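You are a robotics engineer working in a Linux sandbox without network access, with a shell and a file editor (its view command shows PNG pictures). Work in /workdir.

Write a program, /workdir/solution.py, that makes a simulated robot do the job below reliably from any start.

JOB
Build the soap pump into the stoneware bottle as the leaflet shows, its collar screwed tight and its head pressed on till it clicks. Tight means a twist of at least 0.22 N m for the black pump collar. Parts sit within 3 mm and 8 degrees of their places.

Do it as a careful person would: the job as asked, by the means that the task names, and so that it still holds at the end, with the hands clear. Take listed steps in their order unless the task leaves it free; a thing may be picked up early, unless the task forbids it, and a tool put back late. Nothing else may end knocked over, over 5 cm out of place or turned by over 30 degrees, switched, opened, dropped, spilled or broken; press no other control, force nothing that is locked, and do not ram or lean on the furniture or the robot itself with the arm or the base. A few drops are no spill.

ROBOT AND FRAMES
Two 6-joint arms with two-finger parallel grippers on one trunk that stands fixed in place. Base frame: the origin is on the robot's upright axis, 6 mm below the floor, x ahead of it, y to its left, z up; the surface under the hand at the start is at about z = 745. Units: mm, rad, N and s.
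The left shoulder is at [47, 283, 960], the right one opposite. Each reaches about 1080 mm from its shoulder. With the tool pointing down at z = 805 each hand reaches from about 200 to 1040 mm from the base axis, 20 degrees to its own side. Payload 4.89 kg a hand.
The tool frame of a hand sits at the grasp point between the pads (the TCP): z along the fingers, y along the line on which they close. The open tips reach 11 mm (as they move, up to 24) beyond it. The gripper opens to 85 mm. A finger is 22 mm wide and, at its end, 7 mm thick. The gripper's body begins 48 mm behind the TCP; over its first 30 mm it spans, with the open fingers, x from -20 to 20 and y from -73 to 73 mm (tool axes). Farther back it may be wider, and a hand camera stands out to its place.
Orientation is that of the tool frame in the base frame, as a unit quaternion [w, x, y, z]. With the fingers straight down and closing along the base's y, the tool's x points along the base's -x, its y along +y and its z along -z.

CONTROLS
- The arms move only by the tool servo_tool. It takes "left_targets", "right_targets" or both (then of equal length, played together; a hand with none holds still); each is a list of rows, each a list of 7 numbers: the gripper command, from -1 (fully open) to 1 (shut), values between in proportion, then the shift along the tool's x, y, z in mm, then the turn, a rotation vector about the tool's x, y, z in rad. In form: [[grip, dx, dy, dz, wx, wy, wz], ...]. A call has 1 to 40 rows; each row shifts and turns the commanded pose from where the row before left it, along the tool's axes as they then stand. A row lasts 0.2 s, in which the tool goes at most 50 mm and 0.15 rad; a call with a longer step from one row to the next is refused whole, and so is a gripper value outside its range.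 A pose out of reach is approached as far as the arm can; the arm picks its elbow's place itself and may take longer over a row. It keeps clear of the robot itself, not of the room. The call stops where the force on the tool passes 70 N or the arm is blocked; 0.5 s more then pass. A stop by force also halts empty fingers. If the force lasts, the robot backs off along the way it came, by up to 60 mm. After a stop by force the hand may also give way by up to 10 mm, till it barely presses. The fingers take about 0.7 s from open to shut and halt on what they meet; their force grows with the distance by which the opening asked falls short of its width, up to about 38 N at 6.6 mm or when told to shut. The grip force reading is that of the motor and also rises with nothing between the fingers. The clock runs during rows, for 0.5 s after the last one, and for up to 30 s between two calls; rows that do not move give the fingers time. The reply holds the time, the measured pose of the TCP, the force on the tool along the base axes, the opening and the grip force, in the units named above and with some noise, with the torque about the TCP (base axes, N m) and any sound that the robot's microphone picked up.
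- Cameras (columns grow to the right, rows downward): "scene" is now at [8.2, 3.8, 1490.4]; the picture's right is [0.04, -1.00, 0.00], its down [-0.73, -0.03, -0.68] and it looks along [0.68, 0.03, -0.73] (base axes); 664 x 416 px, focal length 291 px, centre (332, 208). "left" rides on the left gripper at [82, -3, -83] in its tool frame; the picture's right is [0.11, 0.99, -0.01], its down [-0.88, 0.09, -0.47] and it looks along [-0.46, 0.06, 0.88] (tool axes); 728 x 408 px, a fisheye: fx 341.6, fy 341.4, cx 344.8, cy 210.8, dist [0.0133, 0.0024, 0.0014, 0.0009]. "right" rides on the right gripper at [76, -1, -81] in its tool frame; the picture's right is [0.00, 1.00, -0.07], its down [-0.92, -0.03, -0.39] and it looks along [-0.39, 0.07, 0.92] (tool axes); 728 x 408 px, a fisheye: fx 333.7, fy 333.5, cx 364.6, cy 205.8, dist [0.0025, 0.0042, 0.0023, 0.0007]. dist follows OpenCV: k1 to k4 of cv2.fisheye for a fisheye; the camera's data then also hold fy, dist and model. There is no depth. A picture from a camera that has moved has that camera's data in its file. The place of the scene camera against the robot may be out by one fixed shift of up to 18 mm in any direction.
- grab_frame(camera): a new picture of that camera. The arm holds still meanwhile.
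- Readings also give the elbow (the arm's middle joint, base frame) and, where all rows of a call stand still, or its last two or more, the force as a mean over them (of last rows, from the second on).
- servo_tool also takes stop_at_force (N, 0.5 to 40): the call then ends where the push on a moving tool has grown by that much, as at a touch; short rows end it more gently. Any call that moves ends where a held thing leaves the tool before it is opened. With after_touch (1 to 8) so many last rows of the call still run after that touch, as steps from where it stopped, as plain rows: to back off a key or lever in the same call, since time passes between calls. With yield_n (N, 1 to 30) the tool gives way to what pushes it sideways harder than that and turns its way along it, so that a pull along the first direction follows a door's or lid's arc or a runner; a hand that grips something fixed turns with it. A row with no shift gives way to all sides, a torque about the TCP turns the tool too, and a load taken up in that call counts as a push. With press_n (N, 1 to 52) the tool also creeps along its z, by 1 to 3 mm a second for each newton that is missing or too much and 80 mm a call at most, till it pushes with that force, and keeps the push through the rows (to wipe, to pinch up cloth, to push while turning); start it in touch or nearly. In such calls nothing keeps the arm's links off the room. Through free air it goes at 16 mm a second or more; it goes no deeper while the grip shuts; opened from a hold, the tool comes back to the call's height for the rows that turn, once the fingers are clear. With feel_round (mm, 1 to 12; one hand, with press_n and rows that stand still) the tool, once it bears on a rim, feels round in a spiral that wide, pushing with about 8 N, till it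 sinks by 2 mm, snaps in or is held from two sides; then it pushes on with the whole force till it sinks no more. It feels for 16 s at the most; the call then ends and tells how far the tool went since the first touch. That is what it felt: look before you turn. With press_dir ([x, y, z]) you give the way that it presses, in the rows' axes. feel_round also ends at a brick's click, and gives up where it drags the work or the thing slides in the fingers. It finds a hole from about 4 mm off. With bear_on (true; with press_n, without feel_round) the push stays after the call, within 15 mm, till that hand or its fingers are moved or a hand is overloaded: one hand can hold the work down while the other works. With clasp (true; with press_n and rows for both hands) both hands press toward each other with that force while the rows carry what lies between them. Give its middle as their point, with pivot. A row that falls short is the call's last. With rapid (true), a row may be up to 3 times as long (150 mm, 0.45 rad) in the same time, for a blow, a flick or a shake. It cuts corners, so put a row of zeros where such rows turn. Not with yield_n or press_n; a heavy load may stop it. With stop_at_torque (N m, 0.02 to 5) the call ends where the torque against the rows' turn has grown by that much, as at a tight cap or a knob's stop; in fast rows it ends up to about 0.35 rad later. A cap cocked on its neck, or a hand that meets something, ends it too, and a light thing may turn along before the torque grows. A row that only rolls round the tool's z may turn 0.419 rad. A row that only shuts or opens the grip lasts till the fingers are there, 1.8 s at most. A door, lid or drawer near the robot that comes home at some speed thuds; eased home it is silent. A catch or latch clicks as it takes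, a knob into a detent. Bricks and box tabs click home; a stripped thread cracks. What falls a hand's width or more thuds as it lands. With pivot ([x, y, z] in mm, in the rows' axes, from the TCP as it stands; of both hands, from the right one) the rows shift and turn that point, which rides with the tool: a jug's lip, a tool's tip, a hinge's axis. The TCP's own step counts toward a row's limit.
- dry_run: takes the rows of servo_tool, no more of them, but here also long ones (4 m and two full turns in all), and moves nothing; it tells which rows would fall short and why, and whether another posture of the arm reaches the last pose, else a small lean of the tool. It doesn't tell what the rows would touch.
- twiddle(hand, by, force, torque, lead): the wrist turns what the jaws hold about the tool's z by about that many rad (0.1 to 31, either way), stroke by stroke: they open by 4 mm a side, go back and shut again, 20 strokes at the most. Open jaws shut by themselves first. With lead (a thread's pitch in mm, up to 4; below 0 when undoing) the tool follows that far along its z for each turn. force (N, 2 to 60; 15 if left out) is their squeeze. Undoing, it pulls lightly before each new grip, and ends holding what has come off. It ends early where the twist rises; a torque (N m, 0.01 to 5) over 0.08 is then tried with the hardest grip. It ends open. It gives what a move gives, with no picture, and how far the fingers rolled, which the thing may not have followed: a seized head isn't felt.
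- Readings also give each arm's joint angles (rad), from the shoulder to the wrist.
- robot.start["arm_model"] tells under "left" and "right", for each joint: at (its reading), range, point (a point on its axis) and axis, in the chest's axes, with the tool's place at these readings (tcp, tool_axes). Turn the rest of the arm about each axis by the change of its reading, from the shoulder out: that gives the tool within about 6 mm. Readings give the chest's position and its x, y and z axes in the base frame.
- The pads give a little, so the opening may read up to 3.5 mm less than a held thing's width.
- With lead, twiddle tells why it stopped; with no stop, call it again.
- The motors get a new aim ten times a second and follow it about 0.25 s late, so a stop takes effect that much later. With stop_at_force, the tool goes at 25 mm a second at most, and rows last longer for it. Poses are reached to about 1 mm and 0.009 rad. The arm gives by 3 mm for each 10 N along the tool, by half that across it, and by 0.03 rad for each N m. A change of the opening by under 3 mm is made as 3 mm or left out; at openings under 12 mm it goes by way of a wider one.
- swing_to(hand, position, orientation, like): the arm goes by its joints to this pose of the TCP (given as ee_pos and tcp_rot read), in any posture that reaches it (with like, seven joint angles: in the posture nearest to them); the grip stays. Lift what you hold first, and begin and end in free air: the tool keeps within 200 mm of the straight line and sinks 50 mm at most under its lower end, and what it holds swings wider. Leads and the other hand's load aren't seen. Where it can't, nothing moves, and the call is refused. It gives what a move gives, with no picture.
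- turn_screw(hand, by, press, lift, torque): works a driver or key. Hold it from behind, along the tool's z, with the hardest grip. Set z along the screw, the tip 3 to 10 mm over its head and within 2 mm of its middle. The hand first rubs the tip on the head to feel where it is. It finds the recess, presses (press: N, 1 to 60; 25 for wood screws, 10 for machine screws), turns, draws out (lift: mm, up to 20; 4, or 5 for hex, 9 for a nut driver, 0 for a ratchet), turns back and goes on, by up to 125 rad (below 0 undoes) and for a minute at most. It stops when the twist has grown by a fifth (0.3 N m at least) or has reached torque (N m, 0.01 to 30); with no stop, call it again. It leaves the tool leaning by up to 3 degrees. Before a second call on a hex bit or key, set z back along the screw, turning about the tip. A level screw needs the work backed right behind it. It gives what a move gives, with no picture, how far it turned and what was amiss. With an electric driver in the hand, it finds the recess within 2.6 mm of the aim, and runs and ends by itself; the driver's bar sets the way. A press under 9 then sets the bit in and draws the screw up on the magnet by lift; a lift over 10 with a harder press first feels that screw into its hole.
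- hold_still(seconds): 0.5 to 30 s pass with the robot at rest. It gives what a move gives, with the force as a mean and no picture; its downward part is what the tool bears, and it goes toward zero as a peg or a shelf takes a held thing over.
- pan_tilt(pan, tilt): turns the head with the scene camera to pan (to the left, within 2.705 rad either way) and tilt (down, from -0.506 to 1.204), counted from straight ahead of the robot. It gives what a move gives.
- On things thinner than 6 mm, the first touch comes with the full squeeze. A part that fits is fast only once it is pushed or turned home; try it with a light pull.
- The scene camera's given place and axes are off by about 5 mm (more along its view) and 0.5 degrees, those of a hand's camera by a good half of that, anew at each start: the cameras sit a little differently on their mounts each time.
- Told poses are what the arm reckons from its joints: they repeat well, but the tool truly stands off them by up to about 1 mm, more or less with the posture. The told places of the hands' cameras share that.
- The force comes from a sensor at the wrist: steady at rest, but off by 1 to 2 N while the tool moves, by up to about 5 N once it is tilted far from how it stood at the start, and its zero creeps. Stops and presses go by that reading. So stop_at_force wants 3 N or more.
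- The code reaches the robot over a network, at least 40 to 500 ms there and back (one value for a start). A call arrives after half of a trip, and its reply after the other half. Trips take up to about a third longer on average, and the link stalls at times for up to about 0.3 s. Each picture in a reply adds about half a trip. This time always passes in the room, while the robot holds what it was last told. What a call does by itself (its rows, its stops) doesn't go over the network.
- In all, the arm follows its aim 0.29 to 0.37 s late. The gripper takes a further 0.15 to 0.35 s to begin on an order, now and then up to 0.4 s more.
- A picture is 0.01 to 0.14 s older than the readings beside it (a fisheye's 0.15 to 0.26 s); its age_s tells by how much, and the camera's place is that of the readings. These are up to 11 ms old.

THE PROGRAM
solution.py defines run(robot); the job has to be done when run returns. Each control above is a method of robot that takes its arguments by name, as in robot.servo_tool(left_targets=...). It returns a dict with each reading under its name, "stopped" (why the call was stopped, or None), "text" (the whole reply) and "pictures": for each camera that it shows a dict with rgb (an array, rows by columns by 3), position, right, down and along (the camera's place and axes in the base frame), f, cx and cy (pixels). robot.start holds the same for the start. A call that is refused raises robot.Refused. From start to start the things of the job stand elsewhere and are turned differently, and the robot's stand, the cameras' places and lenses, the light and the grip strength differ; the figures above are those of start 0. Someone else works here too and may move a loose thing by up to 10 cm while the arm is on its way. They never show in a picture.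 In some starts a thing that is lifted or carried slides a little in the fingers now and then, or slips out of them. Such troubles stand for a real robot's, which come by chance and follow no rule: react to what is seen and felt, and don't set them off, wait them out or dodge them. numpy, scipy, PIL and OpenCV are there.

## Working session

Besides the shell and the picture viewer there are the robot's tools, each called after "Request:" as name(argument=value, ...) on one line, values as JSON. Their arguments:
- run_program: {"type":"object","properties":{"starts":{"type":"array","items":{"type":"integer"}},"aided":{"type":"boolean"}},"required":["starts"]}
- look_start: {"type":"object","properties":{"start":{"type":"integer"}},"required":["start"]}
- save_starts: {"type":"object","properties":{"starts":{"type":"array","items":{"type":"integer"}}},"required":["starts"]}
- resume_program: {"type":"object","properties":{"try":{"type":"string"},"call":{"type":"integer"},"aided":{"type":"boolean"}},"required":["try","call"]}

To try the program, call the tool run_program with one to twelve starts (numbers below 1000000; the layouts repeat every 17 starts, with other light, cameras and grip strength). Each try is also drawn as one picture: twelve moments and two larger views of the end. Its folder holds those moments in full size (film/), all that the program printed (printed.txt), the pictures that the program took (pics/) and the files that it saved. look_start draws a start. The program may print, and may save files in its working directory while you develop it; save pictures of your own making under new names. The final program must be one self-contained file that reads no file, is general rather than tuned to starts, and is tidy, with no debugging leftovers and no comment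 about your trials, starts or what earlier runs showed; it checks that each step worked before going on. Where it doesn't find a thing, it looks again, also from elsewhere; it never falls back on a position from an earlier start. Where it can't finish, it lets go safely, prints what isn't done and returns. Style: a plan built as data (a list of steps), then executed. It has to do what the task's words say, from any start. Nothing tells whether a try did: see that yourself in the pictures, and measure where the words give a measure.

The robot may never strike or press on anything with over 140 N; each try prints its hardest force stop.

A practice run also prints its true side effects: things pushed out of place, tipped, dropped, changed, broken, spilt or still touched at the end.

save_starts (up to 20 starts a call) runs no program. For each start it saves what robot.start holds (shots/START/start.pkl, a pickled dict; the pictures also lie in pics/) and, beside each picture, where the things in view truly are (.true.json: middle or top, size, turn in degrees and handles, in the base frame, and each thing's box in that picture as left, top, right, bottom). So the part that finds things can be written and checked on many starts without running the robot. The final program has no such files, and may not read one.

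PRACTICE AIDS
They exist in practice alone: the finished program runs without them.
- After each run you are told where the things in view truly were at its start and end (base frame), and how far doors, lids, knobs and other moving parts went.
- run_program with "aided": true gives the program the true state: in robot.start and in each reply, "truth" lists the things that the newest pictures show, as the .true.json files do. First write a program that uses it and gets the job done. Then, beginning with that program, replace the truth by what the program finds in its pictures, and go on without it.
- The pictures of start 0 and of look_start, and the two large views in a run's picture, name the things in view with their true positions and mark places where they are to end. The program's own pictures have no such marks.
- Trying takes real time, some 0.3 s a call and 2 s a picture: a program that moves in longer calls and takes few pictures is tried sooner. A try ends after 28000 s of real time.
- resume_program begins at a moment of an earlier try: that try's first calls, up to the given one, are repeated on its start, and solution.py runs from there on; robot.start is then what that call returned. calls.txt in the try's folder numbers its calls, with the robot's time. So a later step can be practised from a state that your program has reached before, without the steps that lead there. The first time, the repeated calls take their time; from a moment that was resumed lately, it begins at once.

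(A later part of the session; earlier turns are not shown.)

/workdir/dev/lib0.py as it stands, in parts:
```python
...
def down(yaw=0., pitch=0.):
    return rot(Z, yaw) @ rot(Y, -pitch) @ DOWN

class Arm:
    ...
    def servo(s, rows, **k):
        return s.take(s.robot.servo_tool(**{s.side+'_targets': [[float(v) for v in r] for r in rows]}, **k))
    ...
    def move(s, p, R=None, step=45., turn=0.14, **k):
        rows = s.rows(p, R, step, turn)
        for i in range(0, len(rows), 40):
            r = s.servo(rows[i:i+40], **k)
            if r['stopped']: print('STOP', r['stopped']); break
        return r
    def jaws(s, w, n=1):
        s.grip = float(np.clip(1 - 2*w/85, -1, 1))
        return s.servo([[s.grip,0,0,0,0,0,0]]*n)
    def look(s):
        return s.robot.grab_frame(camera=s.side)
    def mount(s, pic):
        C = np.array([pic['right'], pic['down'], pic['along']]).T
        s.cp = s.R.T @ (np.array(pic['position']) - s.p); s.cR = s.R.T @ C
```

```bash
cd /workdir && cat > dev/data.py <<'EOF'
import json, glob, pickle, os, numpy as np, cv2
def starts():
    return sorted(int(os.path.basename(d)) for d in glob.glob('/workdir/shots/*'))
def truth(s):
    T={}
    for c in ['scene','left','right']:
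        for t in json.load(open(f'/workdir/shots/{s}/pics/000_{c}.true.json'))['things']:
            T[t['name'].split()[-1]]=t
    return T
def start(s):
    return pickle.load(open(f'/workdir/shots/{s}/start.pkl','rb'))
def pic(f):
    d=json.load(open(f[:-4]+'.json'))
    d={k:(np.array(v) if isinstance(v,list) else v) for k,v in d.items()}
    d['rgb']=cv2.imread(f)[...,::-1].copy()
    return d
EOF
cd dev && python3 -c "
from data import *
for l in range(17):
  for s in starts():
    if s%17!=l: continue
    T=truth(s)
    print('%3d'%s, ' '.join('%s %4d,%4d,%3d t%-3d'%(n[:4],*T[n]['centre'],T[n]['tilt']) if n in T else ' '*23 for n in ['bottle','seal','chamber','spring','piston','collar','sleeve','head']))
"
```

```text
  0 bott  671,-102,822 t0   seal  553, 170,759 t0   cham  782, 125,764 t83  spri  849,-145,768 t0   pist  672,  67,783 t0   coll  828,-220,769 t0   slee  607,-208,762 t0   head  628,-254,766 t0  
 17 bott  671,-102,822 t0   seal  553, 170,759 t0   cham  782, 125,764 t83  spri  849,-145,768 t0   pist  672,  67,783 t0   coll  828,-220,769 t0   slee  607,-208,762 t0   head  628,-254,766 t0  
 34 bott  671,-102,822 t0   seal  553, 170,759 t0   cham  782, 125,764 t83  spri  849,-145,768 t0   pist  672,  67,783 t0   coll  828,-220,769 t0   slee  607,-208,762 t0   head  628,-254,766 t0  
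 51 bott  671,-102,822 t0   seal  553, 170,759 t0   cham  782, 125,764 t83  spri  849,-145,768 t0   pist  672,  67,783 t0   coll  828,-220,769 t0   slee  607,-208,762 t0   head  628,-254,766 t0  
  1 bott  578,  99,808 t0   seal  489, 158,747 t0   cham  686, 215,752 t83  spri  672,  -7,755 t0   pist  683,  29,770 t0   coll  740, -25,756 t0   slee  486, -92,745 t32  head  557,-159,753 t0  
 18 bott  578,  99,808 t0   seal  489, 158,747 t0   cham  686, 215,752 t83  spri  672,  -7,755 t0   pist  683,  29,770 t0   coll  740, -25,756 t0   slee  486, -92,745 t32  head  557,-159,753 t0  
 35 bott  578,  99,808 t0   seal  489, 158,747 t0   cham  686, 215,752 t83  spri  672,  -7,755 t0   pist  683,  29,770 t0   coll  740, -25,756 t0   slee  486, -92,745 t32  head  557,-159,753 t0  
 52 bott  578,  99,808 t0   seal  489, 158,747 t0   cham  686, 215,752 t83  spri  672,  -7,755 t0   pist  683,  29,770 t0   coll  740, -25,756 t0   slee  486, -92,745 t32  head  557,-159,753 t0  
  2 bott  677, -66,825 t0   seal  459,-195,753 t0   cham  759,-136,767 t84  spri  798,-101,771 t0   pist  740,  75,786 t0   coll  661,-308,772 t0   slee  539,-173,756 t0   head  568,-263,769 t0  
 19 bott  677, -66,825 t0   seal  459,-195,753 t0   cham  759,-136,767 t84  spri  798,-101,771 t0   pist  740,  75,786 t0   coll  661,-308,772 t0   slee  539,-173,756 t0   head  568,-263,769 t0  
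 36 bott  677, -66,825 t0   seal  459,-195,753 t0   cham  759,-136,767 t84  spri  798,-101,771 t0   pist  740,  75,786 t0   coll  662,-308,772 t0   slee  539,-173,756 t0   head  568,-263,769 t0  
 53 bott  677, -66,825 t0   seal  459,-195,753 t0   cham  759,-136,767 t84  spri  798,-101,771 t0   pist  740,  75,786 t0   coll  662,-308,772 t0   slee  539,-173,756 t0   head  568,-263,769 t0  
  3                         seal  716,-147,752 t30  cham  957, 218,761 t84  spri  976,-128,764 t0   pist  916,-135,779 t0   coll  908,-213,765 t0   slee  692,  20,750 t0   head  786,-251,762 t0  
 20 bott  809,  -4,818 t0   seal  716,-147,752 t30  cham  957, 218,761 t84  spri  976,-128,764 t0   pist  916,-135,779 t0   coll  908,-213,765 t0   slee  692,  20,750 t0   head  786,-251,762 t0  
 37 bott  809,  -4,818 t0   seal  716,-147,752 t30  cham  957, 218,761 t84  spri  976,-128,764 t0   pist  916,-135,779 t0   coll  908,-213,765 t0   slee  692,  20,750 t0   head  786,-251,762 t0  
 54 bott  809,  -4,818 t0   seal  716,-147,752 t30  cham  957, 218,761 t84                          pist  916,-135,779 t0   coll  908,-213,765 t0   slee  692,  20,750 t0   head  786,-252,762 t0  
  4 bott  578,  24,824 t0   seal  453,  28,754 t0   cham  653,  10,768 t83  spri  704, -47,772 t0   pist  593,  81,786 t0   coll  753,  46,772 t0   slee  499, 195,766 t0   head  521,-174,769 t0  
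 21 bott  578,  24,824 t0   seal  453,  28,754 t0   cham  653,   9,768 t83  spri  704, -47,772 t0   pist  593,  81,786 t0   coll  753,  46,772 t0   slee  499, 195,766 t0   head  521,-174,769 t0  
 38 bott  578,  24,824 t0   seal  453,  28,754 t0   cham  653,  10,768 t83  spri  704, -47,772 t0   pist  593,  81,786 t0   coll  753,  46,772 t0   slee  499, 195,766 t0   head  521,-174,769 t0  
 55 bott  578,  24,824 t0   seal  453,  28,754 t0   cham  653,   9,768 t83  spri  704, -47,772 t0   pist  593,  81,786 t0   coll  753,  46,772 t0   slee  499, 195,766 t0   head  521,-174,769 t0  
  5 bott  642, -77,822 t0   seal  572,-138,760 t0   cham  821,  79,764 t83  spri  650,-202,768 t0   pist  747, 139,783 t0   coll  806,-159,769 t0   slee  505,-161,754 t0   head  532,-297,766 t0  
 22 bott  642, -77,822 t0   seal  572,-138,760 t0   cham  821,  80,764 t83  spri  650,-202,768 t0   pist  747, 139,783 t0   coll  806,-159,769 t0   slee  505,-160,754 t0   head  533,-297,766 t0  
 39 bott  642, -77,822 t0   seal  572,-138,760 t0   cham  821,  80,764 t83  spri  650,-202,768 t0   pist  747, 139,783 t0   coll  806,-159,769 t0   slee  505,-160,754 t0   head  533,-297,766 t0  
 56 bott  642, -77,822 t0   seal  572,-138,760 t0   cham  821,  79,764 t83  spri  650,-202,768 t0   pist  747, 139,783 t0   coll  806,-159,769 t0   slee  505,-161,754 t0   head  532,-297,766 t0  
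  6 bott  565,  16,819 t0   seal  505,  26,755 t0   cham  644,  -2,760 t83  spri  597,-152,764 t0   pist  698, 157,779 t0   coll  689,-174,765 t0   slee  441,-106,749 t0   head  359,-140,753 t0  
 23 bott  565,  16,819 t0   seal  505,  26,755 t0   cham  644,  -2,760 t83  spri  597,-152,764 t0   pist  698, 157,779 t0   coll  689,-174,765 t0   slee  441,-106,749 t0   head  359,-140,753 t0  
 40 bott  565,  16,819 t0   seal  505,  26,755 t0   cham  644,  -2,760 t83  spri  597,-152,764 t0   pist  698, 157,779 t0   coll  689,-174,765 t0   slee  441,-106,749 t0   head  359,-140,753 t0  
  7 bott  766, -50,807 t0   seal  806, 236,747 t0   cham  935,  10,752 t84  spri  775,  61,755 t0   pist  826, 126,769 t0   coll  864,-219,756 t0   slee  670,-325,749 t0   head  665,-189,753 t0  
 24 bott  766, -50,807 t0   seal  806, 236,747 t0   cham  935,  10,752 t84  spri  775,  61,755 t0   pist  826, 126,769 t0   coll  864,-219,756 t0   slee  670,-325,749 t0   head  665,-189,753 t0  
 41                         seal  806, 236,747 t0   cham  935,  10,752 t84  spri  775,  61,755 t0   pist  826, 126,769 t0   coll  864,-219,756 t0   slee  670,-325,749 t0   head  665,-189,753 t0  
  8 bott  759, -85,817 t0   seal  716,  -4,756 t0   cham  914,  36,761 t83  spri  769,-179,764 t0   pist  813,-131,779 t0   coll  838, -51,765 t0   slee  680,-144,758 t0   head  643,-272,762 t0  
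 25 bott  759, -85,817 t0   seal  716,  -4,756 t0   cham  914,  35,761 t83  spri  769,-180,764 t0   pist  813,-131,779 t0   coll  838, -51,765 t0   slee  680,-144,758 t0   head  643,-272,762 t0  
 42 bott  759, -85,817 t0   seal  716,  -4,756 t0   cham  914,  36,761 t83  spri  769,-179,764 t0   pist  813,-131,779 t0   coll  838, -51,765 t0   slee  680,-144,758 t0   head  643,-272,762 t0  
  9 bott  709,  37,809 t0   seal  602, 226,748 t0   cham  802, 233,753 t84  spri  822, 159,757 t0   pist  875,-111,771 t0   coll  798,  15,758 t0   slee  592, -99,743 t0   head  673, -37,755 t0  
 26 bott  709,  37,809 t0   seal  602, 226,748 t0   cham  802, 233,753 t84  spri  822, 159,757 t0   pist  875,-111,771 t0   coll  798,  15,758 t0   slee  592, -99,743 t0   head  673, -37,755 t0  
 43 bott  709,  37,809 t0   seal  602, 226,748 t0   cham  802, 233,753 t84  spri  822, 159,757 t0   pist  875,-111,771 t0   coll  798,  15,758 t0   slee  592, -99,743 t0   head  673, -37,755 t0  
 10                         seal  589,  88,746 t0   cham  778, 151,760 t84                          pist  842, 192,778 t0   coll  846,-144,765 t0   slee  748,-169,758 t0   head  696,  33,762 t0  
 27 bott  780,   8,817 t0   seal  589,  89,746 t0   cham  778, 152,760 t84                          pist  842, 192,778 t0   coll  846,-144,765 t0   slee  748,-169,758 t0   head  696,  33,762 t0  
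 44 bott  780,   8,817 t0   seal  589,  88,746 t0   cham  778, 151,760 t84  spri  897,  23,764 t0   pist  842, 192,778 t0   coll  846,-144,765 t0   slee  748,-169,758 t0   head  696,  33,762 t0  
 11 bott  675, -14,820 t0   seal  635,  43,760 t0   cham  739, -43,765 t83  spri  773, -68,768 t0   pist  800,-186,782 t0   coll  817,  59,769 t0   slee  554, -85,754 t0   head  546,-172,758 t0  
 28 bott  675, -14,820 t0   seal  635,  43,760 t0   cham  739, -43,765 t83  spri  773, -68,768 t0   pist  800,-186,782 t0   coll  817,  59,769 t0   slee  554, -85,754 t0   head  546,-172,758 t0  
 45 bott  675, -14,820 t0   seal  635,  43,760 t0   cham  739, -43,765 t83  spri  773, -68,768 t0   pist  800,-186,782 t0   coll  817,  59,769 t0   slee  554, -85,754 t0   head  546,-172,758 t0  
 12 bott  747,   7,818 t0   seal  585,-180,746 t0   cham  852,  81,760 t83  spri  744, 131,764 t0   pist  922,-139,779 t0   coll  895, -80,765 t0   slee  787,-284,758 t0   head  669, -39,761 t0  
 29 bott  747,   7,818 t0   seal  585,-180,746 t0   cham  852,  81,760 t83  spri  744, 131,764 t0   pist  922,-139,779 t0   coll  895, -80,765 t0   slee  787,-284,758 t0   head  669, -39,761 t0  
 46 bott  747,   7,818 t0   seal  585,-180,746 t0   cham  852,  80,760 t83  spri  744, 131,764 t0   pist  922,-139,779 t0   coll  895, -80,765 t0   slee  787,-285,758 t0   head  669, -39,761 t0  
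 13 bott  661,-126,815 t0   seal  537, 135,748 t4   cham  754,-193,760 t84  spri  740,-275,764 t0   pist  741,  53,778 t0   coll  806,-133,765 t0   slee  557,-152,750 t0   head  621,-302,762 t0  
 30 bott  661,-126,815 t0   seal  537, 135,748 t4   cham  754,-193,760 t84  spri  740,-275,764 t0   pist  741,  53,778 t0   coll  806,-133,765 t0   slee  557,-152,750 t0   head  621,-302,762 t0  
 47 bott  661,-126,815 t0   seal  537, 135,748 t4   cham  754,-193,760 t84  spri  740,-275,764 t0   pist  741,  53,778 t0   coll  806,-133,765 t0   slee  557,-152,750 t0   head  621,-302,762 t0  
 14 bott  600, -47,815 t0   seal  575,  14,755 t0   cham  676,  98,760 t84  spri  729,-238,763 t0   pist  704,-154,777 t0   coll  722,  55,764 t0   slee  493, -68,749 t0   head  547,-311,761 t0  
 31 bott  600, -47,815 t0   seal  575,  14,755 t0   cham  676,  98,760 t84  spri  729,-239,763 t0   pist  704,-154,777 t0   coll  722,  55,764 t0   slee  493, -68,749 t0   head  547,-311,761 t0  
 48 bott  600, -47,815 t0   seal  575,  14,755 t0   cham  676,  98,760 t84  spri  729,-239,763 t0   pist  704,-154,777 t0   coll  722,  55,764 t0   slee  493, -68,749 t0   head  547,-311,761 t0  
 15 bott  784,  -9,819 t0   seal  706,  56,756 t0   cham  786, 166,761 t83  spri  782, 122,764 t0   pist  849,   3,779 t0   coll  914,-189,765 t0   slee  779,-264,759 t0   head  668, -20,753 t0  
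 32 bott  784,  -9,819 t0   seal  706,  56,756 t0   cham  786, 166,761 t83  spri  782, 122,764 t0                           coll  914,-189,765 t0   slee  779,-264,759 t0   head  668, -20,753 t0  
 49                         seal  706,  56,756 t0   cham  786, 166,761 t83  spri  782, 122,764 t0   pist  849,   3,779 t0   coll  914,-189,765 t0   slee  779,-264,759 t0   head  668, -20,753 t0  
 16 bott  787, -25,819 t0   seal  700, -94,758 t0   cham  900, -14,763 t83  spri  925, 152,767 t0   pist  820, -67,781 t0   coll  775,-167,768 t0   slee  583,-173,752 t0   head  748,-243,765 t0  
 33 bott  787, -24,819 t0   seal  700, -94,758 t0   cham  900, -14,763 t83  spri  925, 153,767 t0   pist  820, -67,781 t0   coll  775,-166,768 t0   slee  583,-173,752 t0   head  749,-242,765 t0  
 50 bott  787, -25,819 t0   seal  700, -94,758 t0   cham  900, -14,763 t83  spri  925, 152,767 t0   pist  820, -67,781 t0   coll  775,-167,768 t0   slee  583,-173,752 t0   head  748,-243,765 t0  
```

```bash
cd /workdir && cat dev/lib0.py > solution.py; cat >> solution.py <<'EOF'

def run(robot):
    L, Rr = Arm(robot,'left'), Arm(robot,'right')
    L.mount(robot.start['pictures']['left']); Rr.mount(robot.start['pictures']['right'])
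    T={t['name'].split()[-1]:t for t in robot.start['truth']}
    L.move([500,400,1100])
    def views(A,n,yaw,up=0,off=(0,0,0)):
        c=np.array(T[n]['centre'])+off; top=T[n]['foot_top_z'][1]+up
        A.move([c[0],c[1],980],down(yaw))
        for pitch,dz in [(-38,25),(0,15),(30,12)]:
            R=down(yaw,np.radians(pitch))
            p=np.array([c[0],c[1],top+dz])-R[:,0]*12
            A.move(p,R); A.servo([[A.grip,0,0,0,0,0,0]]*2); A.look()
            print(n,pitch,A.p-p)
        A.move([c[0],c[1],980],down(yaw))
    for n,yaw in [('head',0),('sleeve',0),('spring',0),('collar',0),('bottle',0)]:
        views(Rr,n,yaw)
    Rr.move([500,-400,1100])
    for n,yaw in [('ball',0),('piston',0)]:
        views(L,n,yaw)
    L.move([470,26,980],down(0)); 
    L.move([480,26,800],down(0,np.radians(30))); L.look()
    L.move([490,26,775],down(0,np.radians(35))); L.look()
    L.move([470,26,980],down(0)); 
    L.move([690,20,980],down(-1.57)); 
    L.move([690,-10,820],down(-1.57)); L.look()
    L.move([690,-70,820],down(-1.57)); L.look()
    L.move([690,20,980],down(-1.57)); 
    L.move([690,20,980],down(0)); 
    L.move([690,20,980],down(1.57)); 
    L.move([690,0,820],down(1.57)); L.look()
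    L.move([690,50,820],down(1.57)); L.look()
EOF
```

```text
(no output)
```

Request:
run_program(starts=[6], aided=true)

```text
start 6: the program ran to its end; ended at 129 s after 97 calls; force stops 0; side effects: none; picture: runs/006_start6/film.png
truly, at the start (base frame, mm): red neck seal middle [505.0, 26.0, 755.0], turned 117.0 degrees; white pump chamber middle [644.0, -2.0, 760.0], turned -48.0 degrees; steel valve ball middle [527.0, 204.0, 768.0], turned -88.0 degrees; pump spring middle [597.0, -152.0, 764.0], turned -163.0 degrees; blue piston middle [698.0, 157.0, 779.0], turned 130.0 degrees; yellow lock sleeve middle [441.0, -106.0, 749.0], turned 114.0 degrees; black pump collar middle [689.0, -174.0, 765.0], turned 152.0 degrees; black pump head middle [359.0, -140.0, 753.0], turned 51.0 degrees; stoneware bottle middle [565.0, 16.0, 819.0], turned -88.0 degrees; pump parts board middle [620.0, 18.0, 773.0], turned -88.0 degrees; pump leaflet middle [886.0, 11.0, 874.0], turned -88.0 degrees
truly, at the end (base frame, mm): red neck seal middle [505.0, 26.0, 755.0], turned 117.0 degrees; white pump chamber middle [644.0, -2.0, 760.0], turned -48.0 degrees; steel valve ball middle [527.0, 204.0, 768.0], turned -88.0 degrees; pump spring middle [682.0, -127.0, 764.0], turned -172.0 degrees; blue piston middle [698.0, 157.0, 779.0], turned 130.0 degrees; yellow lock sleeve middle [441.0, -106.0, 749.0], turned 114.0 degrees; black pump collar middle [689.0, -174.0, 765.0], turned 152.0 degrees; black pump head middle [359.0, -140.0, 753.0], turned 51.0 degrees; pump parts board middle [620.0, 18.0, 773.0], turned -88.0 degrees; stoneware bottle middle [565.0, 16.0, 819.0], turned -88.0 degrees; pump leaflet middle [886.0, 11.0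, 874.0], turned -88.0 degrees
head -38 [-0.45612904  0.2        -0.0120623 ]
head 0 [0.3 0.2 1. ]
head 30 [ 0.30769515  0.3        -0.2       ]
sleeve -38 [0.04387096 0.4        0.2879377 ]
sleeve 0 [ 0.  -0.1  0. ]
sleeve 30 [-0.29230485  0.         -0.1       ]
spring -38 [-0.15612904  0.6        -0.4120623 ]
spring 0 [0.1 0.6 0. ]
spring 30 [ 0.20769515 -0.3        -0.1       ]
collar -38 [ 0.24387096 -0.2        -0.0120623 ]
collar 0 [ 0.4  0.4 -0.1]
collar 30 [-0.59230485  0.2         0.2       ]
bottle -38 [-0.05612904  0.1         0.7879377 ]
bottle 0 [ 0.   0.  -0.4]
bottle 30 [0.40769515 0.         0.4       ]
ball -38 [0.14387096 0.1        0.7879377 ]
ball 0 [-0.2  0.5 -0.5]
ball 30 [-0.09230485 -0.2        -0.2       ]
piston -38 [-0.05612904  0.2         0.3879377 ]
piston 0 [ 0.4  0.2 -0.3]
piston 30 [-0.09230485  0.5        -0.4       ]
```

```bash
cd /workdir && cat > dev/geo.py <<'EOF'
import numpy as np, cv2
def axes(p): return np.array([p['right'],p['down'],p['along']],float).T
def project(p,P):
    v=(np.asarray(P,float)-p['position'])@axes(p)
    if p.get('model')=='fisheye':
        r=np.hypot(v[...,0],v[...,1]); th=np.arctan2(r,v[...,2]); k=p['dist']
        td=th*(1+k[0]*th**2+k[1]*th**4+k[2]*th**6+k[3]*th**8); s=td/np.maximum(r,1e-9)
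        return np.stack([p['cx']+p['f']*s*v[...,0],p['cy']+p['fy']*s*v[...,1]],-1)
    return np.stack([p['cx']+p['f']*v[...,0]/v[...,2],p['cy']+p['f']*v[...,1]/v[...,2]],-1)
def closeup(p,c,half,n=600,gamma=1.0):
    "pinhole view aimed at c, world up; half = half width in mm at c"
    d=np.asarray(c,float)-p['position']; d/=np.linalg.norm(d)
    r=np.cross(d,[0,0,1.])
    if np.linalg.norm(r)<0.25: r=-np.array(p['right']); r-=d*(r@d)
    r/=np.linalg.norm(r); dn=np.cross(d,r)
    g=(np.arange(n)-(n-1)/2)*2*half/n
    P=np.asarray(c)+g[None,:,None]*r+g[:,None,None]*dn
    uv=project(p,P).astype(np.float32)
    im=cv2.remap(p['rgb'],uv[...,0],uv[...,1],cv2.INTER_CUBIC)
    return (255*(im/255.)**gamma).astype(np.uint8)[...,::-1].copy()
def grid(ims,cols):
    ims=list(ims)
    h=max(i.shape[0] for i in ims); w=max(i.shape[1] for i in ims)
    ims=[cv2.copyMakeBorder(i,0,h-i.shape[0],0,w-i.shape[1],0) for i in ims]
    while len(ims)%cols: ims.append(ims[0]*0)
    return np.vstack([np.hstack(ims[i:i+cols]) for i in range(0,len(ims),cols)])
EOF
cd dev && python3 -c "
from data import *; from geo import *
T=truth(6); F=sorted(glob.glob('../runs/006_start6/pics/*.png'))[3:]
print(len(F))
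names=['head','sleeve','spring','collar','bottle','ball','piston']
H=dict(head=45,sleeve=18,spring=22,collar=32,bottle=35,ball=18,piston=38)
ims=[]
for i,n in enumerate(names):
    c=np.array(T[n]['centre']); 
    if n=='bottle': c[2]=878
    for k in range(3): ims.append(closeup(pic(F[3*i+k]),c,H[n],400,0.55))
for f in F[21:23]: ims.append(closeup(pic(f),T['seal']['centre'],25,400,0.6))
for f in F[23:]: ims.append(closeup(pic(f),T['chamber']['centre'],80,400,1))
cv2.imwrite('m.png',grid(ims[:12],3)); cv2.imwrite('m2.png',grid(ims[12:],3))
"
```

```text
27
```

View /workdir/dev/m.png

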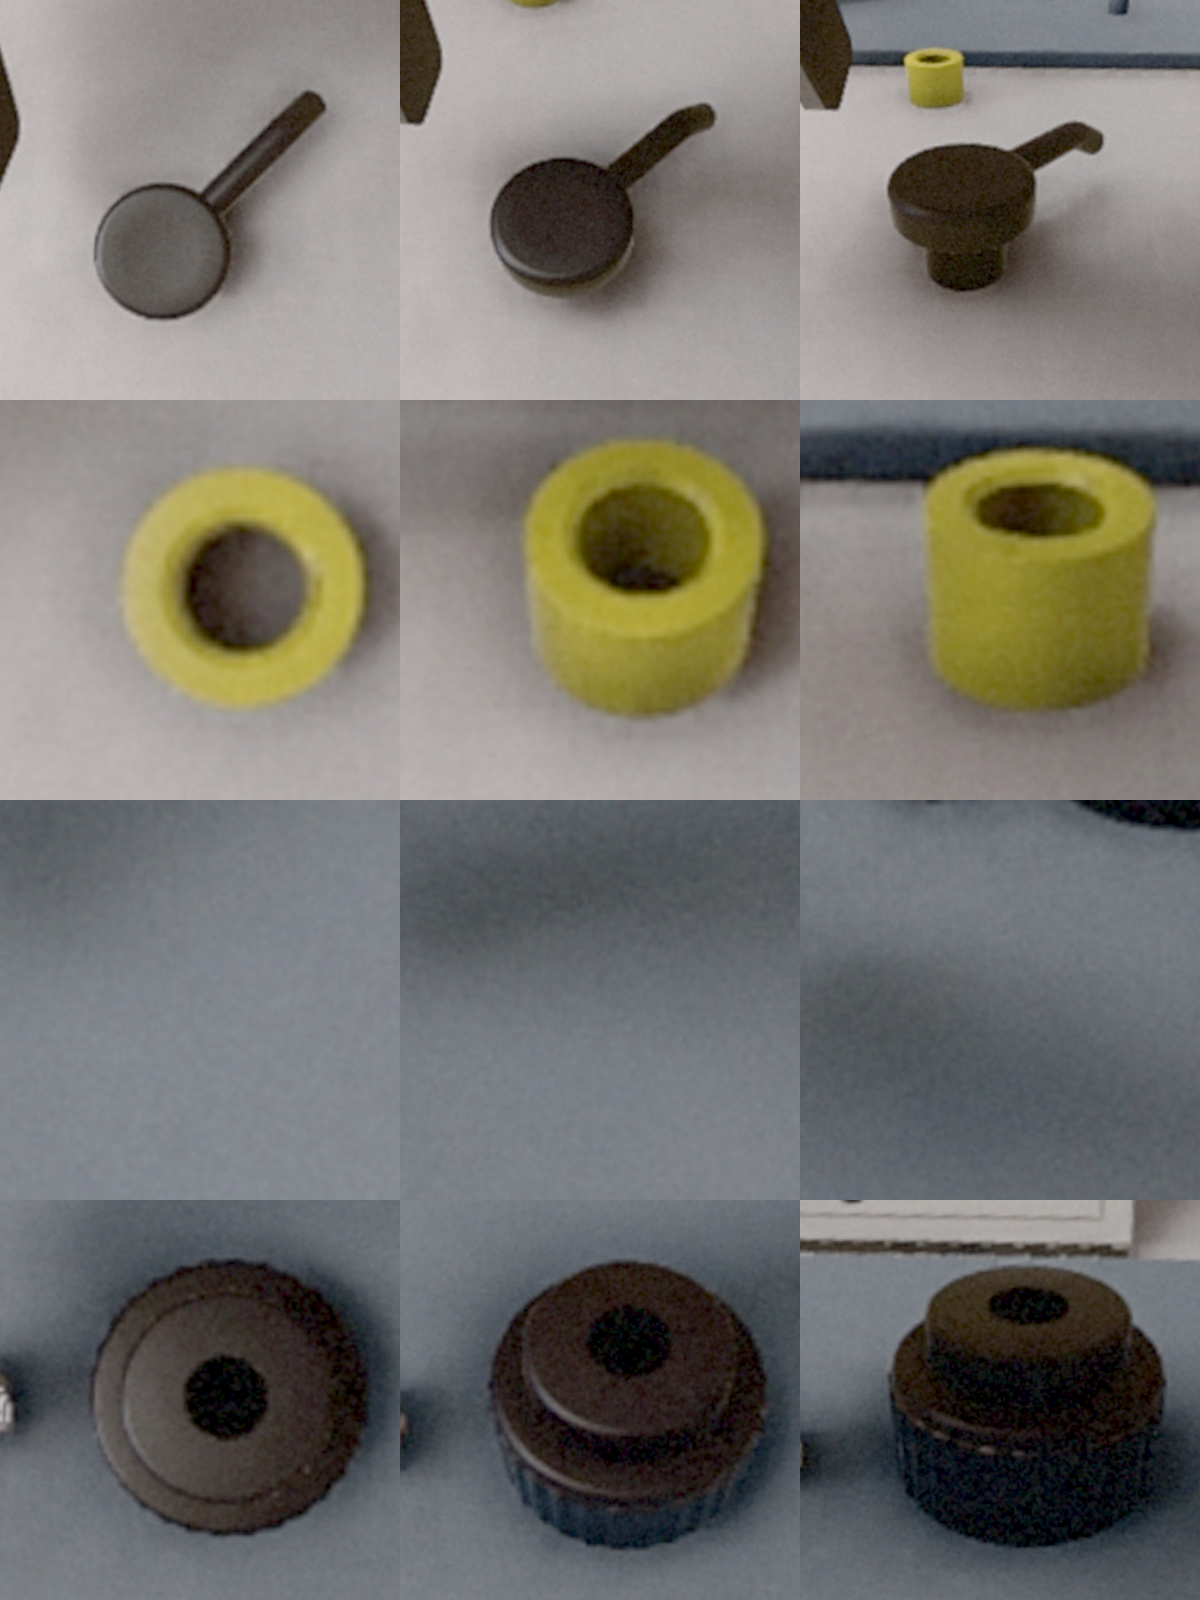

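View /workdir/dev/m2.png

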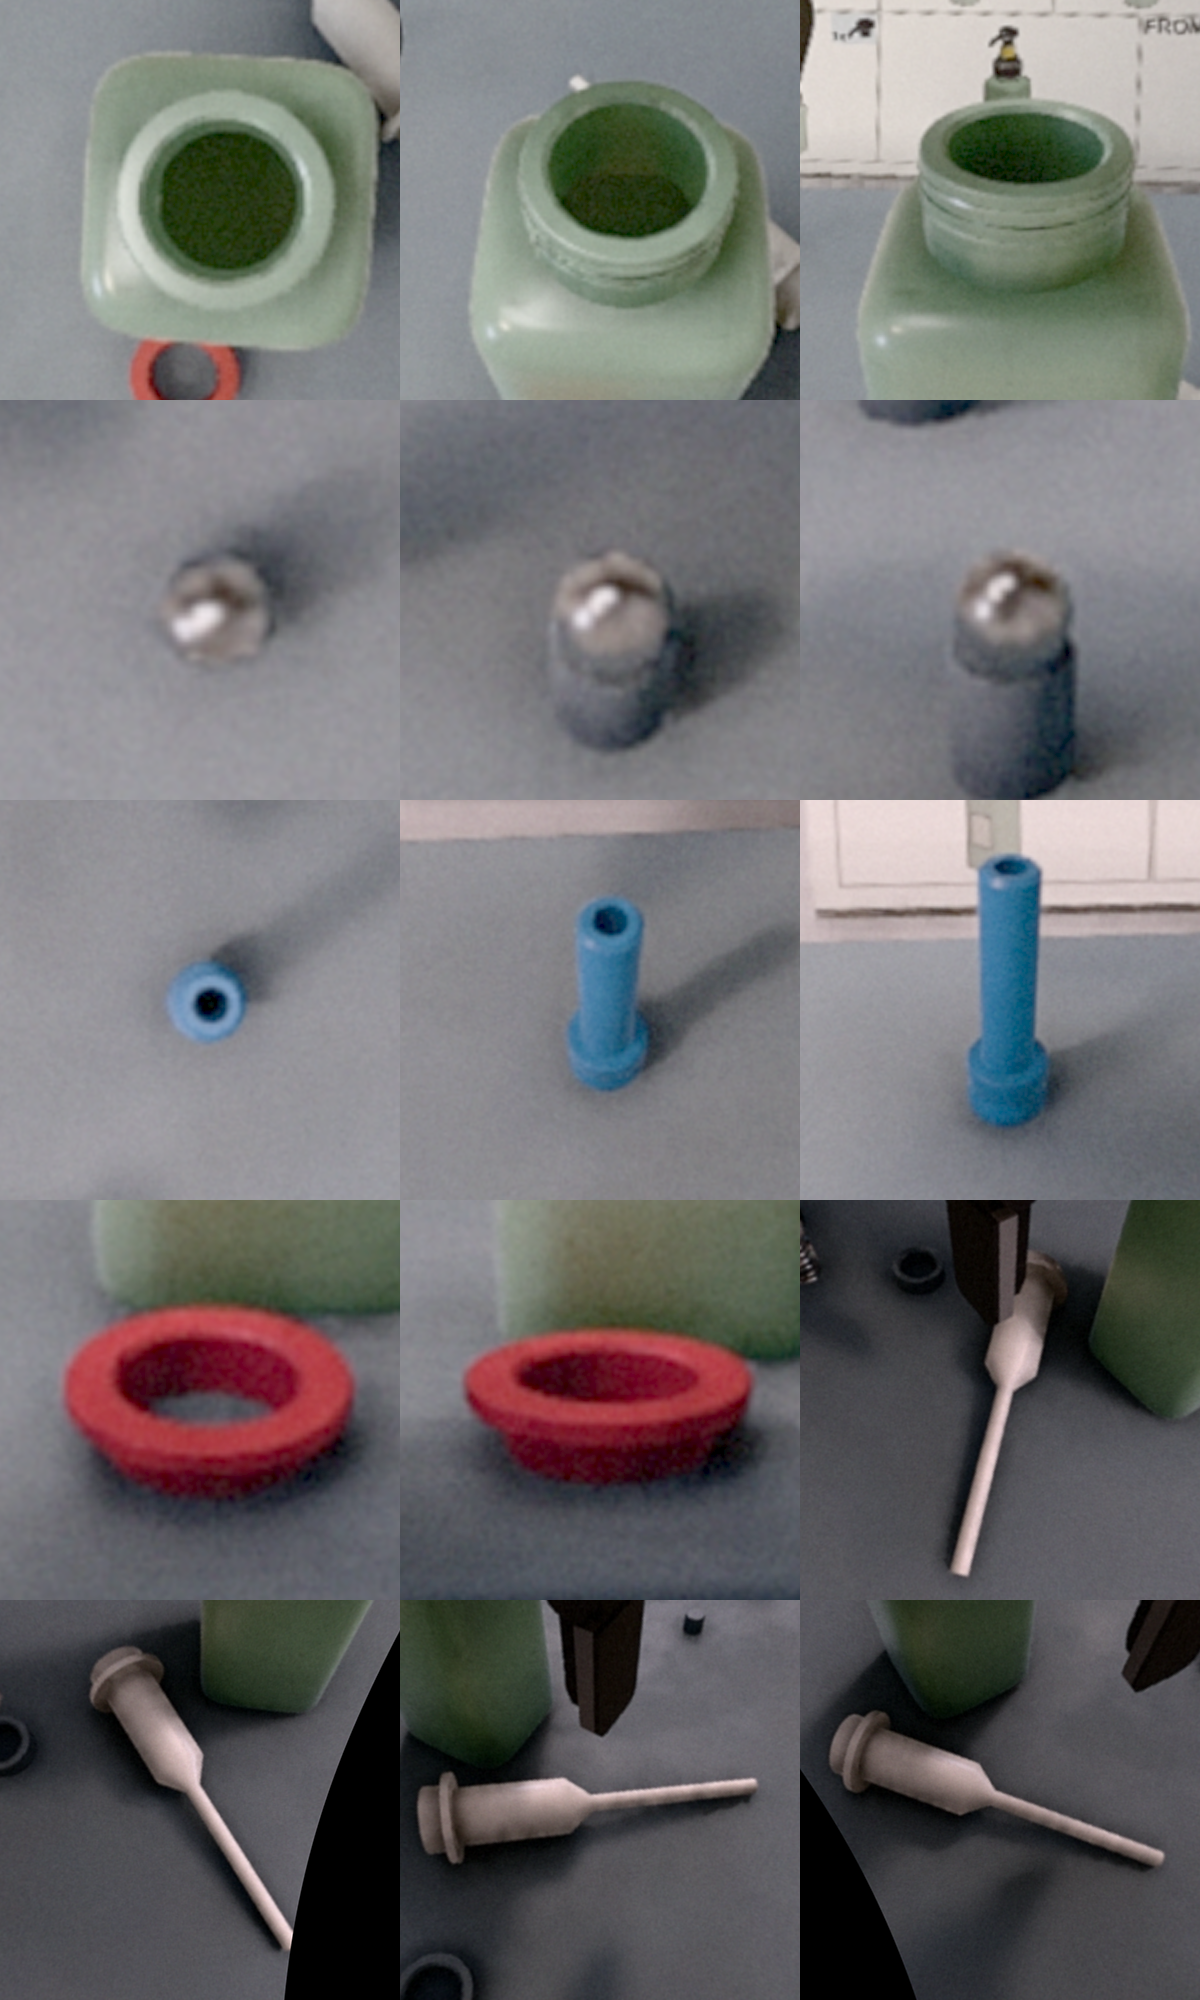

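```bash
cd /workdir && cat dev/lib0.py > solution.py; cat >> solution.py <<'EOF'

def run(robot):
    import time
    np.set_printoptions(precision=2,suppress=True)
    L, Rr = Arm(robot,'left'), Arm(robot,'right')
    L.mount(robot.start['pictures']['left']); Rr.mount(robot.start['pictures']['right'])
    T={t['name'].split()[-1]:t for t in robot.start['truth']}
    log=[]
    def look(A):
        g=A.look(); log.append(dict(pic=g['pictures'][A.side],side=A.side,L=(L.p,L.R,L.w),R=(Rr.p,Rr.R,Rr.w),truth=g['truth'])); return {t['name'].split()[-1]:t for t in g['truth']}
    L.move([500,400,1100])
    A=Rr
    A.move([480,-200,900],down(0))
    print('zero rows'); 
    for i in range(3): A.servo([[A.grip,0,0,0,0,0,0]]); print(A.p, end=' ')
    print('\nsmall x')
    for d in [.2,.2,.2,.2,-.2,-.2,-.2,-.2]: A.servo([[A.grip,d,d,0,0,0,0]]); print(A.p, end=' ')
    print()
    for w in [85,60,40,20,0]:
        A.jaws(w); A.move([450,-200,775],down(0))
        r=A.move([450,-200,745],down(0),step=1.5,stop_at_force=4); print(w,A.w,A.p,A.f,r['stopped'], r['right_finger_force'])
        A.servo([[A.grip,0,0,0,0,0,0]]*3); print('   ',A.p,A.f)
        A.move([450,-200,785],down(0))
    print(r['text'][:600])
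    # spring
    A.jaws(85); c=np.array(T['spring']['centre']); A.move([c[0],c[1],950]); c=np.array(look(A)['spring']['centre'])
    for pitch,dz in [(-38,25),(0,15),(30,12)]:
        R=down(0,np.radians(pitch)); A.move(c+[0,0,14+dz]-R[:,0]*12,R); A.servo([[A.grip,0,0,0,0,0,0]]*2); look(A)
    A.move([c[0],c[1],950],down(0))
    # the gripper seen by the other hand
    A.move([450,-150,900],down(0))
    R=down(-1.2,np.radians(55)); L.move(np.array([450,-150,970])-R@L.cR[:,2]*330-R@L.cp,R); print(L.p)
    for yaw,w in [(0.37,85),(1.94,85),(1.94,40),(1.94,0),(-1.2,20)]:
        A.move([450,-150,900],down(yaw/2+0.2)); A.move([450,-150,900],down(yaw)); A.jaws(w,2); look(L); look(A)
    L.move([500,400,1100],down(0))
    # push the bottle
    b=np.array(T['bottle']['centre']); A.jaws(0)
    A.move([b[0]-90,b[1],950],down(0,0.5)); A.move([b[0]-75,b[1],820],down(0,0.5))
    print(look(A)['bottle'])
    for i in range(3):
        r=A.move(A.p+[12,0,0],down(0,0.5),step=1,stop_at_force=12); print(A.p,A.f,r['stopped'])
        print(look(A).get('bottle'))
        if r['stopped']: break
    pickle.dump(log,open('log.pkl','wb'))
EOF
```

```text
(no output)
```

Request:
run_program(starts=[5], aided=true)

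```text
start 5: the program ran to its end; ended at 115 s after 89 calls; force stops 0; side effects: sp bottle is still touched; picture: runs/007_start5/film.png
truly, at the start (base frame, mm): red neck seal middle [572.0, -138.0, 760.0], turned -76.0 degrees; white pump chamber middle [821.0, 79.0, 764.0], turned -64.0 degrees; steel valve ball middle [638.0, 110.0, 772.0], turned -98.0 degrees; pump spring middle [650.0, -202.0, 768.0], turned -143.0 degrees; blue piston middle [747.0, 139.0, 783.0], turned 43.0 degrees; yellow lock sleeve middle [505.0, -161.0, 754.0], turned 74.0 degrees; black pump collar middle [806.0, -159.0, 769.0], turned 84.0 degrees; black pump head middle [532.0, -297.0, 766.0], turned -174.0 degrees; stoneware bottle middle [642.0, -77.0, 822.0], turned -98.0 degrees; pump parts board middle [695.0, -84.0, 778.0], turned -98.0 degrees
truly, at the end (base frame, mm): red neck seal middle [572.0, -138.0, 760.0], turned -76.0 degrees; white pump chamber middle [821.0, 79.0, 764.0], turned -64.0 degrees; steel valve ball middle [638.0, 110.0, 772.0], turned -98.0 degrees; pump spring middle [650.0, -202.0, 768.0], turned -143.0 degrees; blue piston middle [747.0, 139.0, 783.0], turned 43.0 degrees; yellow lock sleeve middle [502.0, -71.0, 754.0], turned 78.0 degrees; black pump collar middle [806.0, -159.0, 769.0], turned 84.0 degrees; black pump head middle [532.0, -297.0, 766.0], turned -174.0 degrees; stoneware bottle middle [658.0, -79.0, 826.0], turned -94.0 degrees; pump parts board middle [695.0, -84.0, 778.0], turned -98.0 degrees; pump leaflet middle [963.0, -70.0, 879.0], turned -97.0 degrees
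ose now lies on the row's line, as far along as the tool got
40 40.3 [ 449.3 -199.8  768.3] [-0.4 -0.4  0.9] stopped in row 7 (right hand): the force on the tool changed by as much as was asked; the commanded pose now lies on the row's line, as far along as the tool got 0.0
    [ 449.3 -199.8  768.3] [-0.7 -0.3  0.9]
STOP stopped in row 6 (right hand): the force on the tool changed by as much as was asked; the commanded pose now lies on the row's line, as far along as the tool got
20 20.3 [ 450.2 -200.2  770. ] [ 0.1 -0.4  0.9] stopped in row 6 (right hand): the force on the tool changed by as much as was asked; the commanded pose now lies on the row's line, as far along as the tool got 0.2
    [ 450.1 -200.3  770. ] [ 0.2 -0.4  0. ]
STOP stopped in row 6 (right hand): the force on the tool changed by as much as was asked; the commanded pose now lies on the row's line, as far along as the tool got
0 0.0 [ 450.3 -200.   769.7] [0.7 0.1 0.7] stopped in row 6 (right hand): the force on the tool changed by as much as was asked; the commanded pose now lies on the row's line, as far along as the tool got 32.2
    [ 450.3 -200.   769.7] [ 0.3 -0.1  0.4]
t: 45.8
left_ee_pos: [499.4, 399.6, 1099.6]
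left_tcp_rot: [0.0, 0.0, 1.0, 0.0]
left_ft_force: [-0.4, -0.1, -0.1]
left_wrist_torque: [0.0, -0.04, 0.01]
left_width: 85.1
left_finger_force: 0.0
left_joint angles: [-0.264, -0.168, 0.0, 1.834, 1.667, 1.571, -0.262]
left_elbow: [-7.0, 394.9, 1379.0]
right_ee_pos: [450.3, -200.0, 769.7]
right_tcp_rot: [0.0, 0.0, 1.0, 0.0]
right_ft_force: [0.7, 0.1, 0.7]
right_wrist_torque: [-0.02, 0.08, 0.01]
right_width: 0.0
right_finger_force: 32.2
right_joint angles: [0.209, 0.349, 0.0, 2.311, 2.66, 1.571, 0.209]
right_elbow: [201.0, -383.2, 1359.0]
right joints a
[ 369.8   45.5 1049.7]
{'name': 'stoneware bottle', 'centre': [642.0, -77.0, 822.0], 'size': [56.0, 56.0, 134.0], 'yaw': -98.0, 'tilt': 0, 'foot_top_z': [755.0, 889.0]}
[578.7 -77.3 819.9] [-0.8  0.4 -0.5] None
{'name': 'stoneware bottle', 'centre': [642.0, -77.0, 822.0], 'size': [56.0, 56.0, 134.0], 'yaw': -98.0, 'tilt': 0, 'foot_top_z': [755.0, 889.0]}
[591.4 -77.3 819.7] [-1.6 -0.1  0.5] None
{'name': 'stoneware bottle', 'centre': [642.0, -77.0, 822.0], 'size': [56.0, 56.0, 134.0], 'yaw': -98.0, 'tilt': 0, 'foot_top_z': [755.0, 889.0]}
[603.1 -77.2 820.8] [-4.5  0.3  2.5] None
{'name': 'stoneware bottle', 'centre': [658.0, -79.0, 826.0], 'size': [56.0, 56.0, 134.0], 'yaw': -94.0, 'tilt': 13, 'foot_top_z': [754.0, 898.0]}
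```

```bash
cd /workdir; ls runs/*start5; cat runs/*start5/printed.txt | head -24 | cut -c1-260
```

```text
calls.txt
film
film.png
log.pkl
pics
printed.txt
solution.py
zero rows
[ 479.8 -200.4  900.3] [ 479.8 -200.4  900.3] [ 479.8 -200.4  900.3] 
small x
[ 479.8 -200.4  900.3] [ 479.8 -200.4  900.3] [ 479.8 -200.4  900.3] [ 479.7 -199.4  900.1] [ 479.7 -199.5  900.1] [ 479.7 -199.4  900.1] [ 479.7 -200.2  900.3] [ 479.7 -200.2  900.3] 
STOP stopped in row 14 (right hand): the force on the tool changed by as much as was asked; the commanded pose now lies on the row's line, as far along as the tool got
85 85.1 [ 450.5 -200.1  756.6] [-0.1 -0.2  0.5] stopped in row 14 (right hand): the force on the tool changed by as much as was asked; the commanded pose now lies on the row's line, as far along as the tool got 0.4
    [ 450.5 -200.1  756.6] [-0.2 -0.4  0.5]
STOP stopped in row 10 (right hand): the force on the tool changed by as much as was asked; the commanded pose now lies on the row's line, as far along as the tool got
60 60.5 [ 450.4 -199.9  764.7] [0.4 0.2 0.6] stopped in row 10 (right hand): the force on the tool changed by as much as was asked; the commanded pose now lies on the row's line, as far along as the tool got 0.1
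    [ 450.4 -199.9  764.7] [0.2 0.2 0. ]
STOP stopped in row 7 (right hand): the force on the tool changed by as much as was asked; the commanded pose now lies on the row's line, as far along as the tool got
40 40.3 [ 449.3 -199.8  768.3] [-0.4 -0.4  0.9] stopped in row 7 (right hand): the force on the tool changed by as much as was asked; the commanded pose now lies on the row's line, as far along as the tool got 0.0
    [ 449.3 -199.8  768.3] [-0.7 -0.3  0.9]
STOP stopped in row 6 (right hand): the force on the tool changed by as much as was asked; the commanded pose now lies on the row's line, as far along as the tool got
20 20.3 [ 450.2 -200.2  770. ] [ 0.1 -0.4  0.9] stopped in row 6 (right hand): the force on the tool changed by as much as was asked; the commanded pose now lies on the row's line, as far along as the tool got 0.2
    [ 450.1 -200.3  770. ] [ 0.2 -0.4  0. ]
STOP stopped in row 6 (right hand): the force on the tool changed by as much as was asked; the commanded pose now lies on the row's line, as far along as the tool got
0 0.0 [ 450.3 -200.   769.7] [0.7 0.1 0.7] stopped in row 6 (right hand): the force on the tool changed by as much as was asked; the commanded pose now lies on the row's line, as far along as the tool got 32.2
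    [ 450.3 -200.   769.7] [ 0.3 -0.1  0.4]
t: 45.8
left_ee_pos: [499.4, 399.6, 1099.6]
left_tcp_rot: [0.0, 0.0, 1.0, 0.0]
left_ft_force: [-0.4, -0.1, -0.1]
left_wrist_torque: [0.0, -0.04, 0.01]
```

```bash
cd /workdir/dev && python3 -c "
from data import *; from geo import *
log=pickle.load(open('../runs/007_start5/log.pkl','rb'))
T=truth(5)
ims=[closeup(log[i]['pic'],T['spring']['centre'],24,330,0.8) for i in (1,2,3)]
def ortho(e,ax):
    p,R,w=e['R']; n=660; g=(np.arange(n)-n/2)/2.2
    s=np.sign(np.cross(p-e['pic']['position'],[0,0,1])@R[:,ax])
    P=p+g[None,:,None]*R[:,ax]+(g[:,None,None]-110)*R[:,2]
    uv=project(e['pic'],P).astype(np.float32); im=cv2.remap(e['pic']['rgb'],uv[...,0],uv[...,1],cv2.INTER_CUBIC)
    im=(255*(im/255.)**0.5).astype(np.uint8)[...,::-1].copy()
    for v in range(-140,141,20): x=int(n/2+v*2.2); cv2.line(im,(x,0),(x,8),(0,0,255)); cv2.putText(im,str(v),(x-12,20),0,.35,(0,0,255))
    for v in range(-240,41,20): y=int(n/2+(v+110)*2.2); cv2.putText(im,str(v),(0,y+4),0,.35,(0,0,255)); [cv2.circle(im,(int(n/2+u*2.2),y),1,(0,255,255),-1) for u in range(-140,141,20)]
    return im
a=grid([ortho(log[4],1),ortho(log[6],0),ortho(log[12],0)],3)
b=np.hstack(ims+[cv2.resize((255*(log[i]['pic']['rgb'][100:,135:595,::-1]/255.)**.5).astype(np.uint8),(495,330)) for i in (9,13)])
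cv2.imwrite('m.png',np.vstack([a,b]))
"
```

```text
(no output)
```

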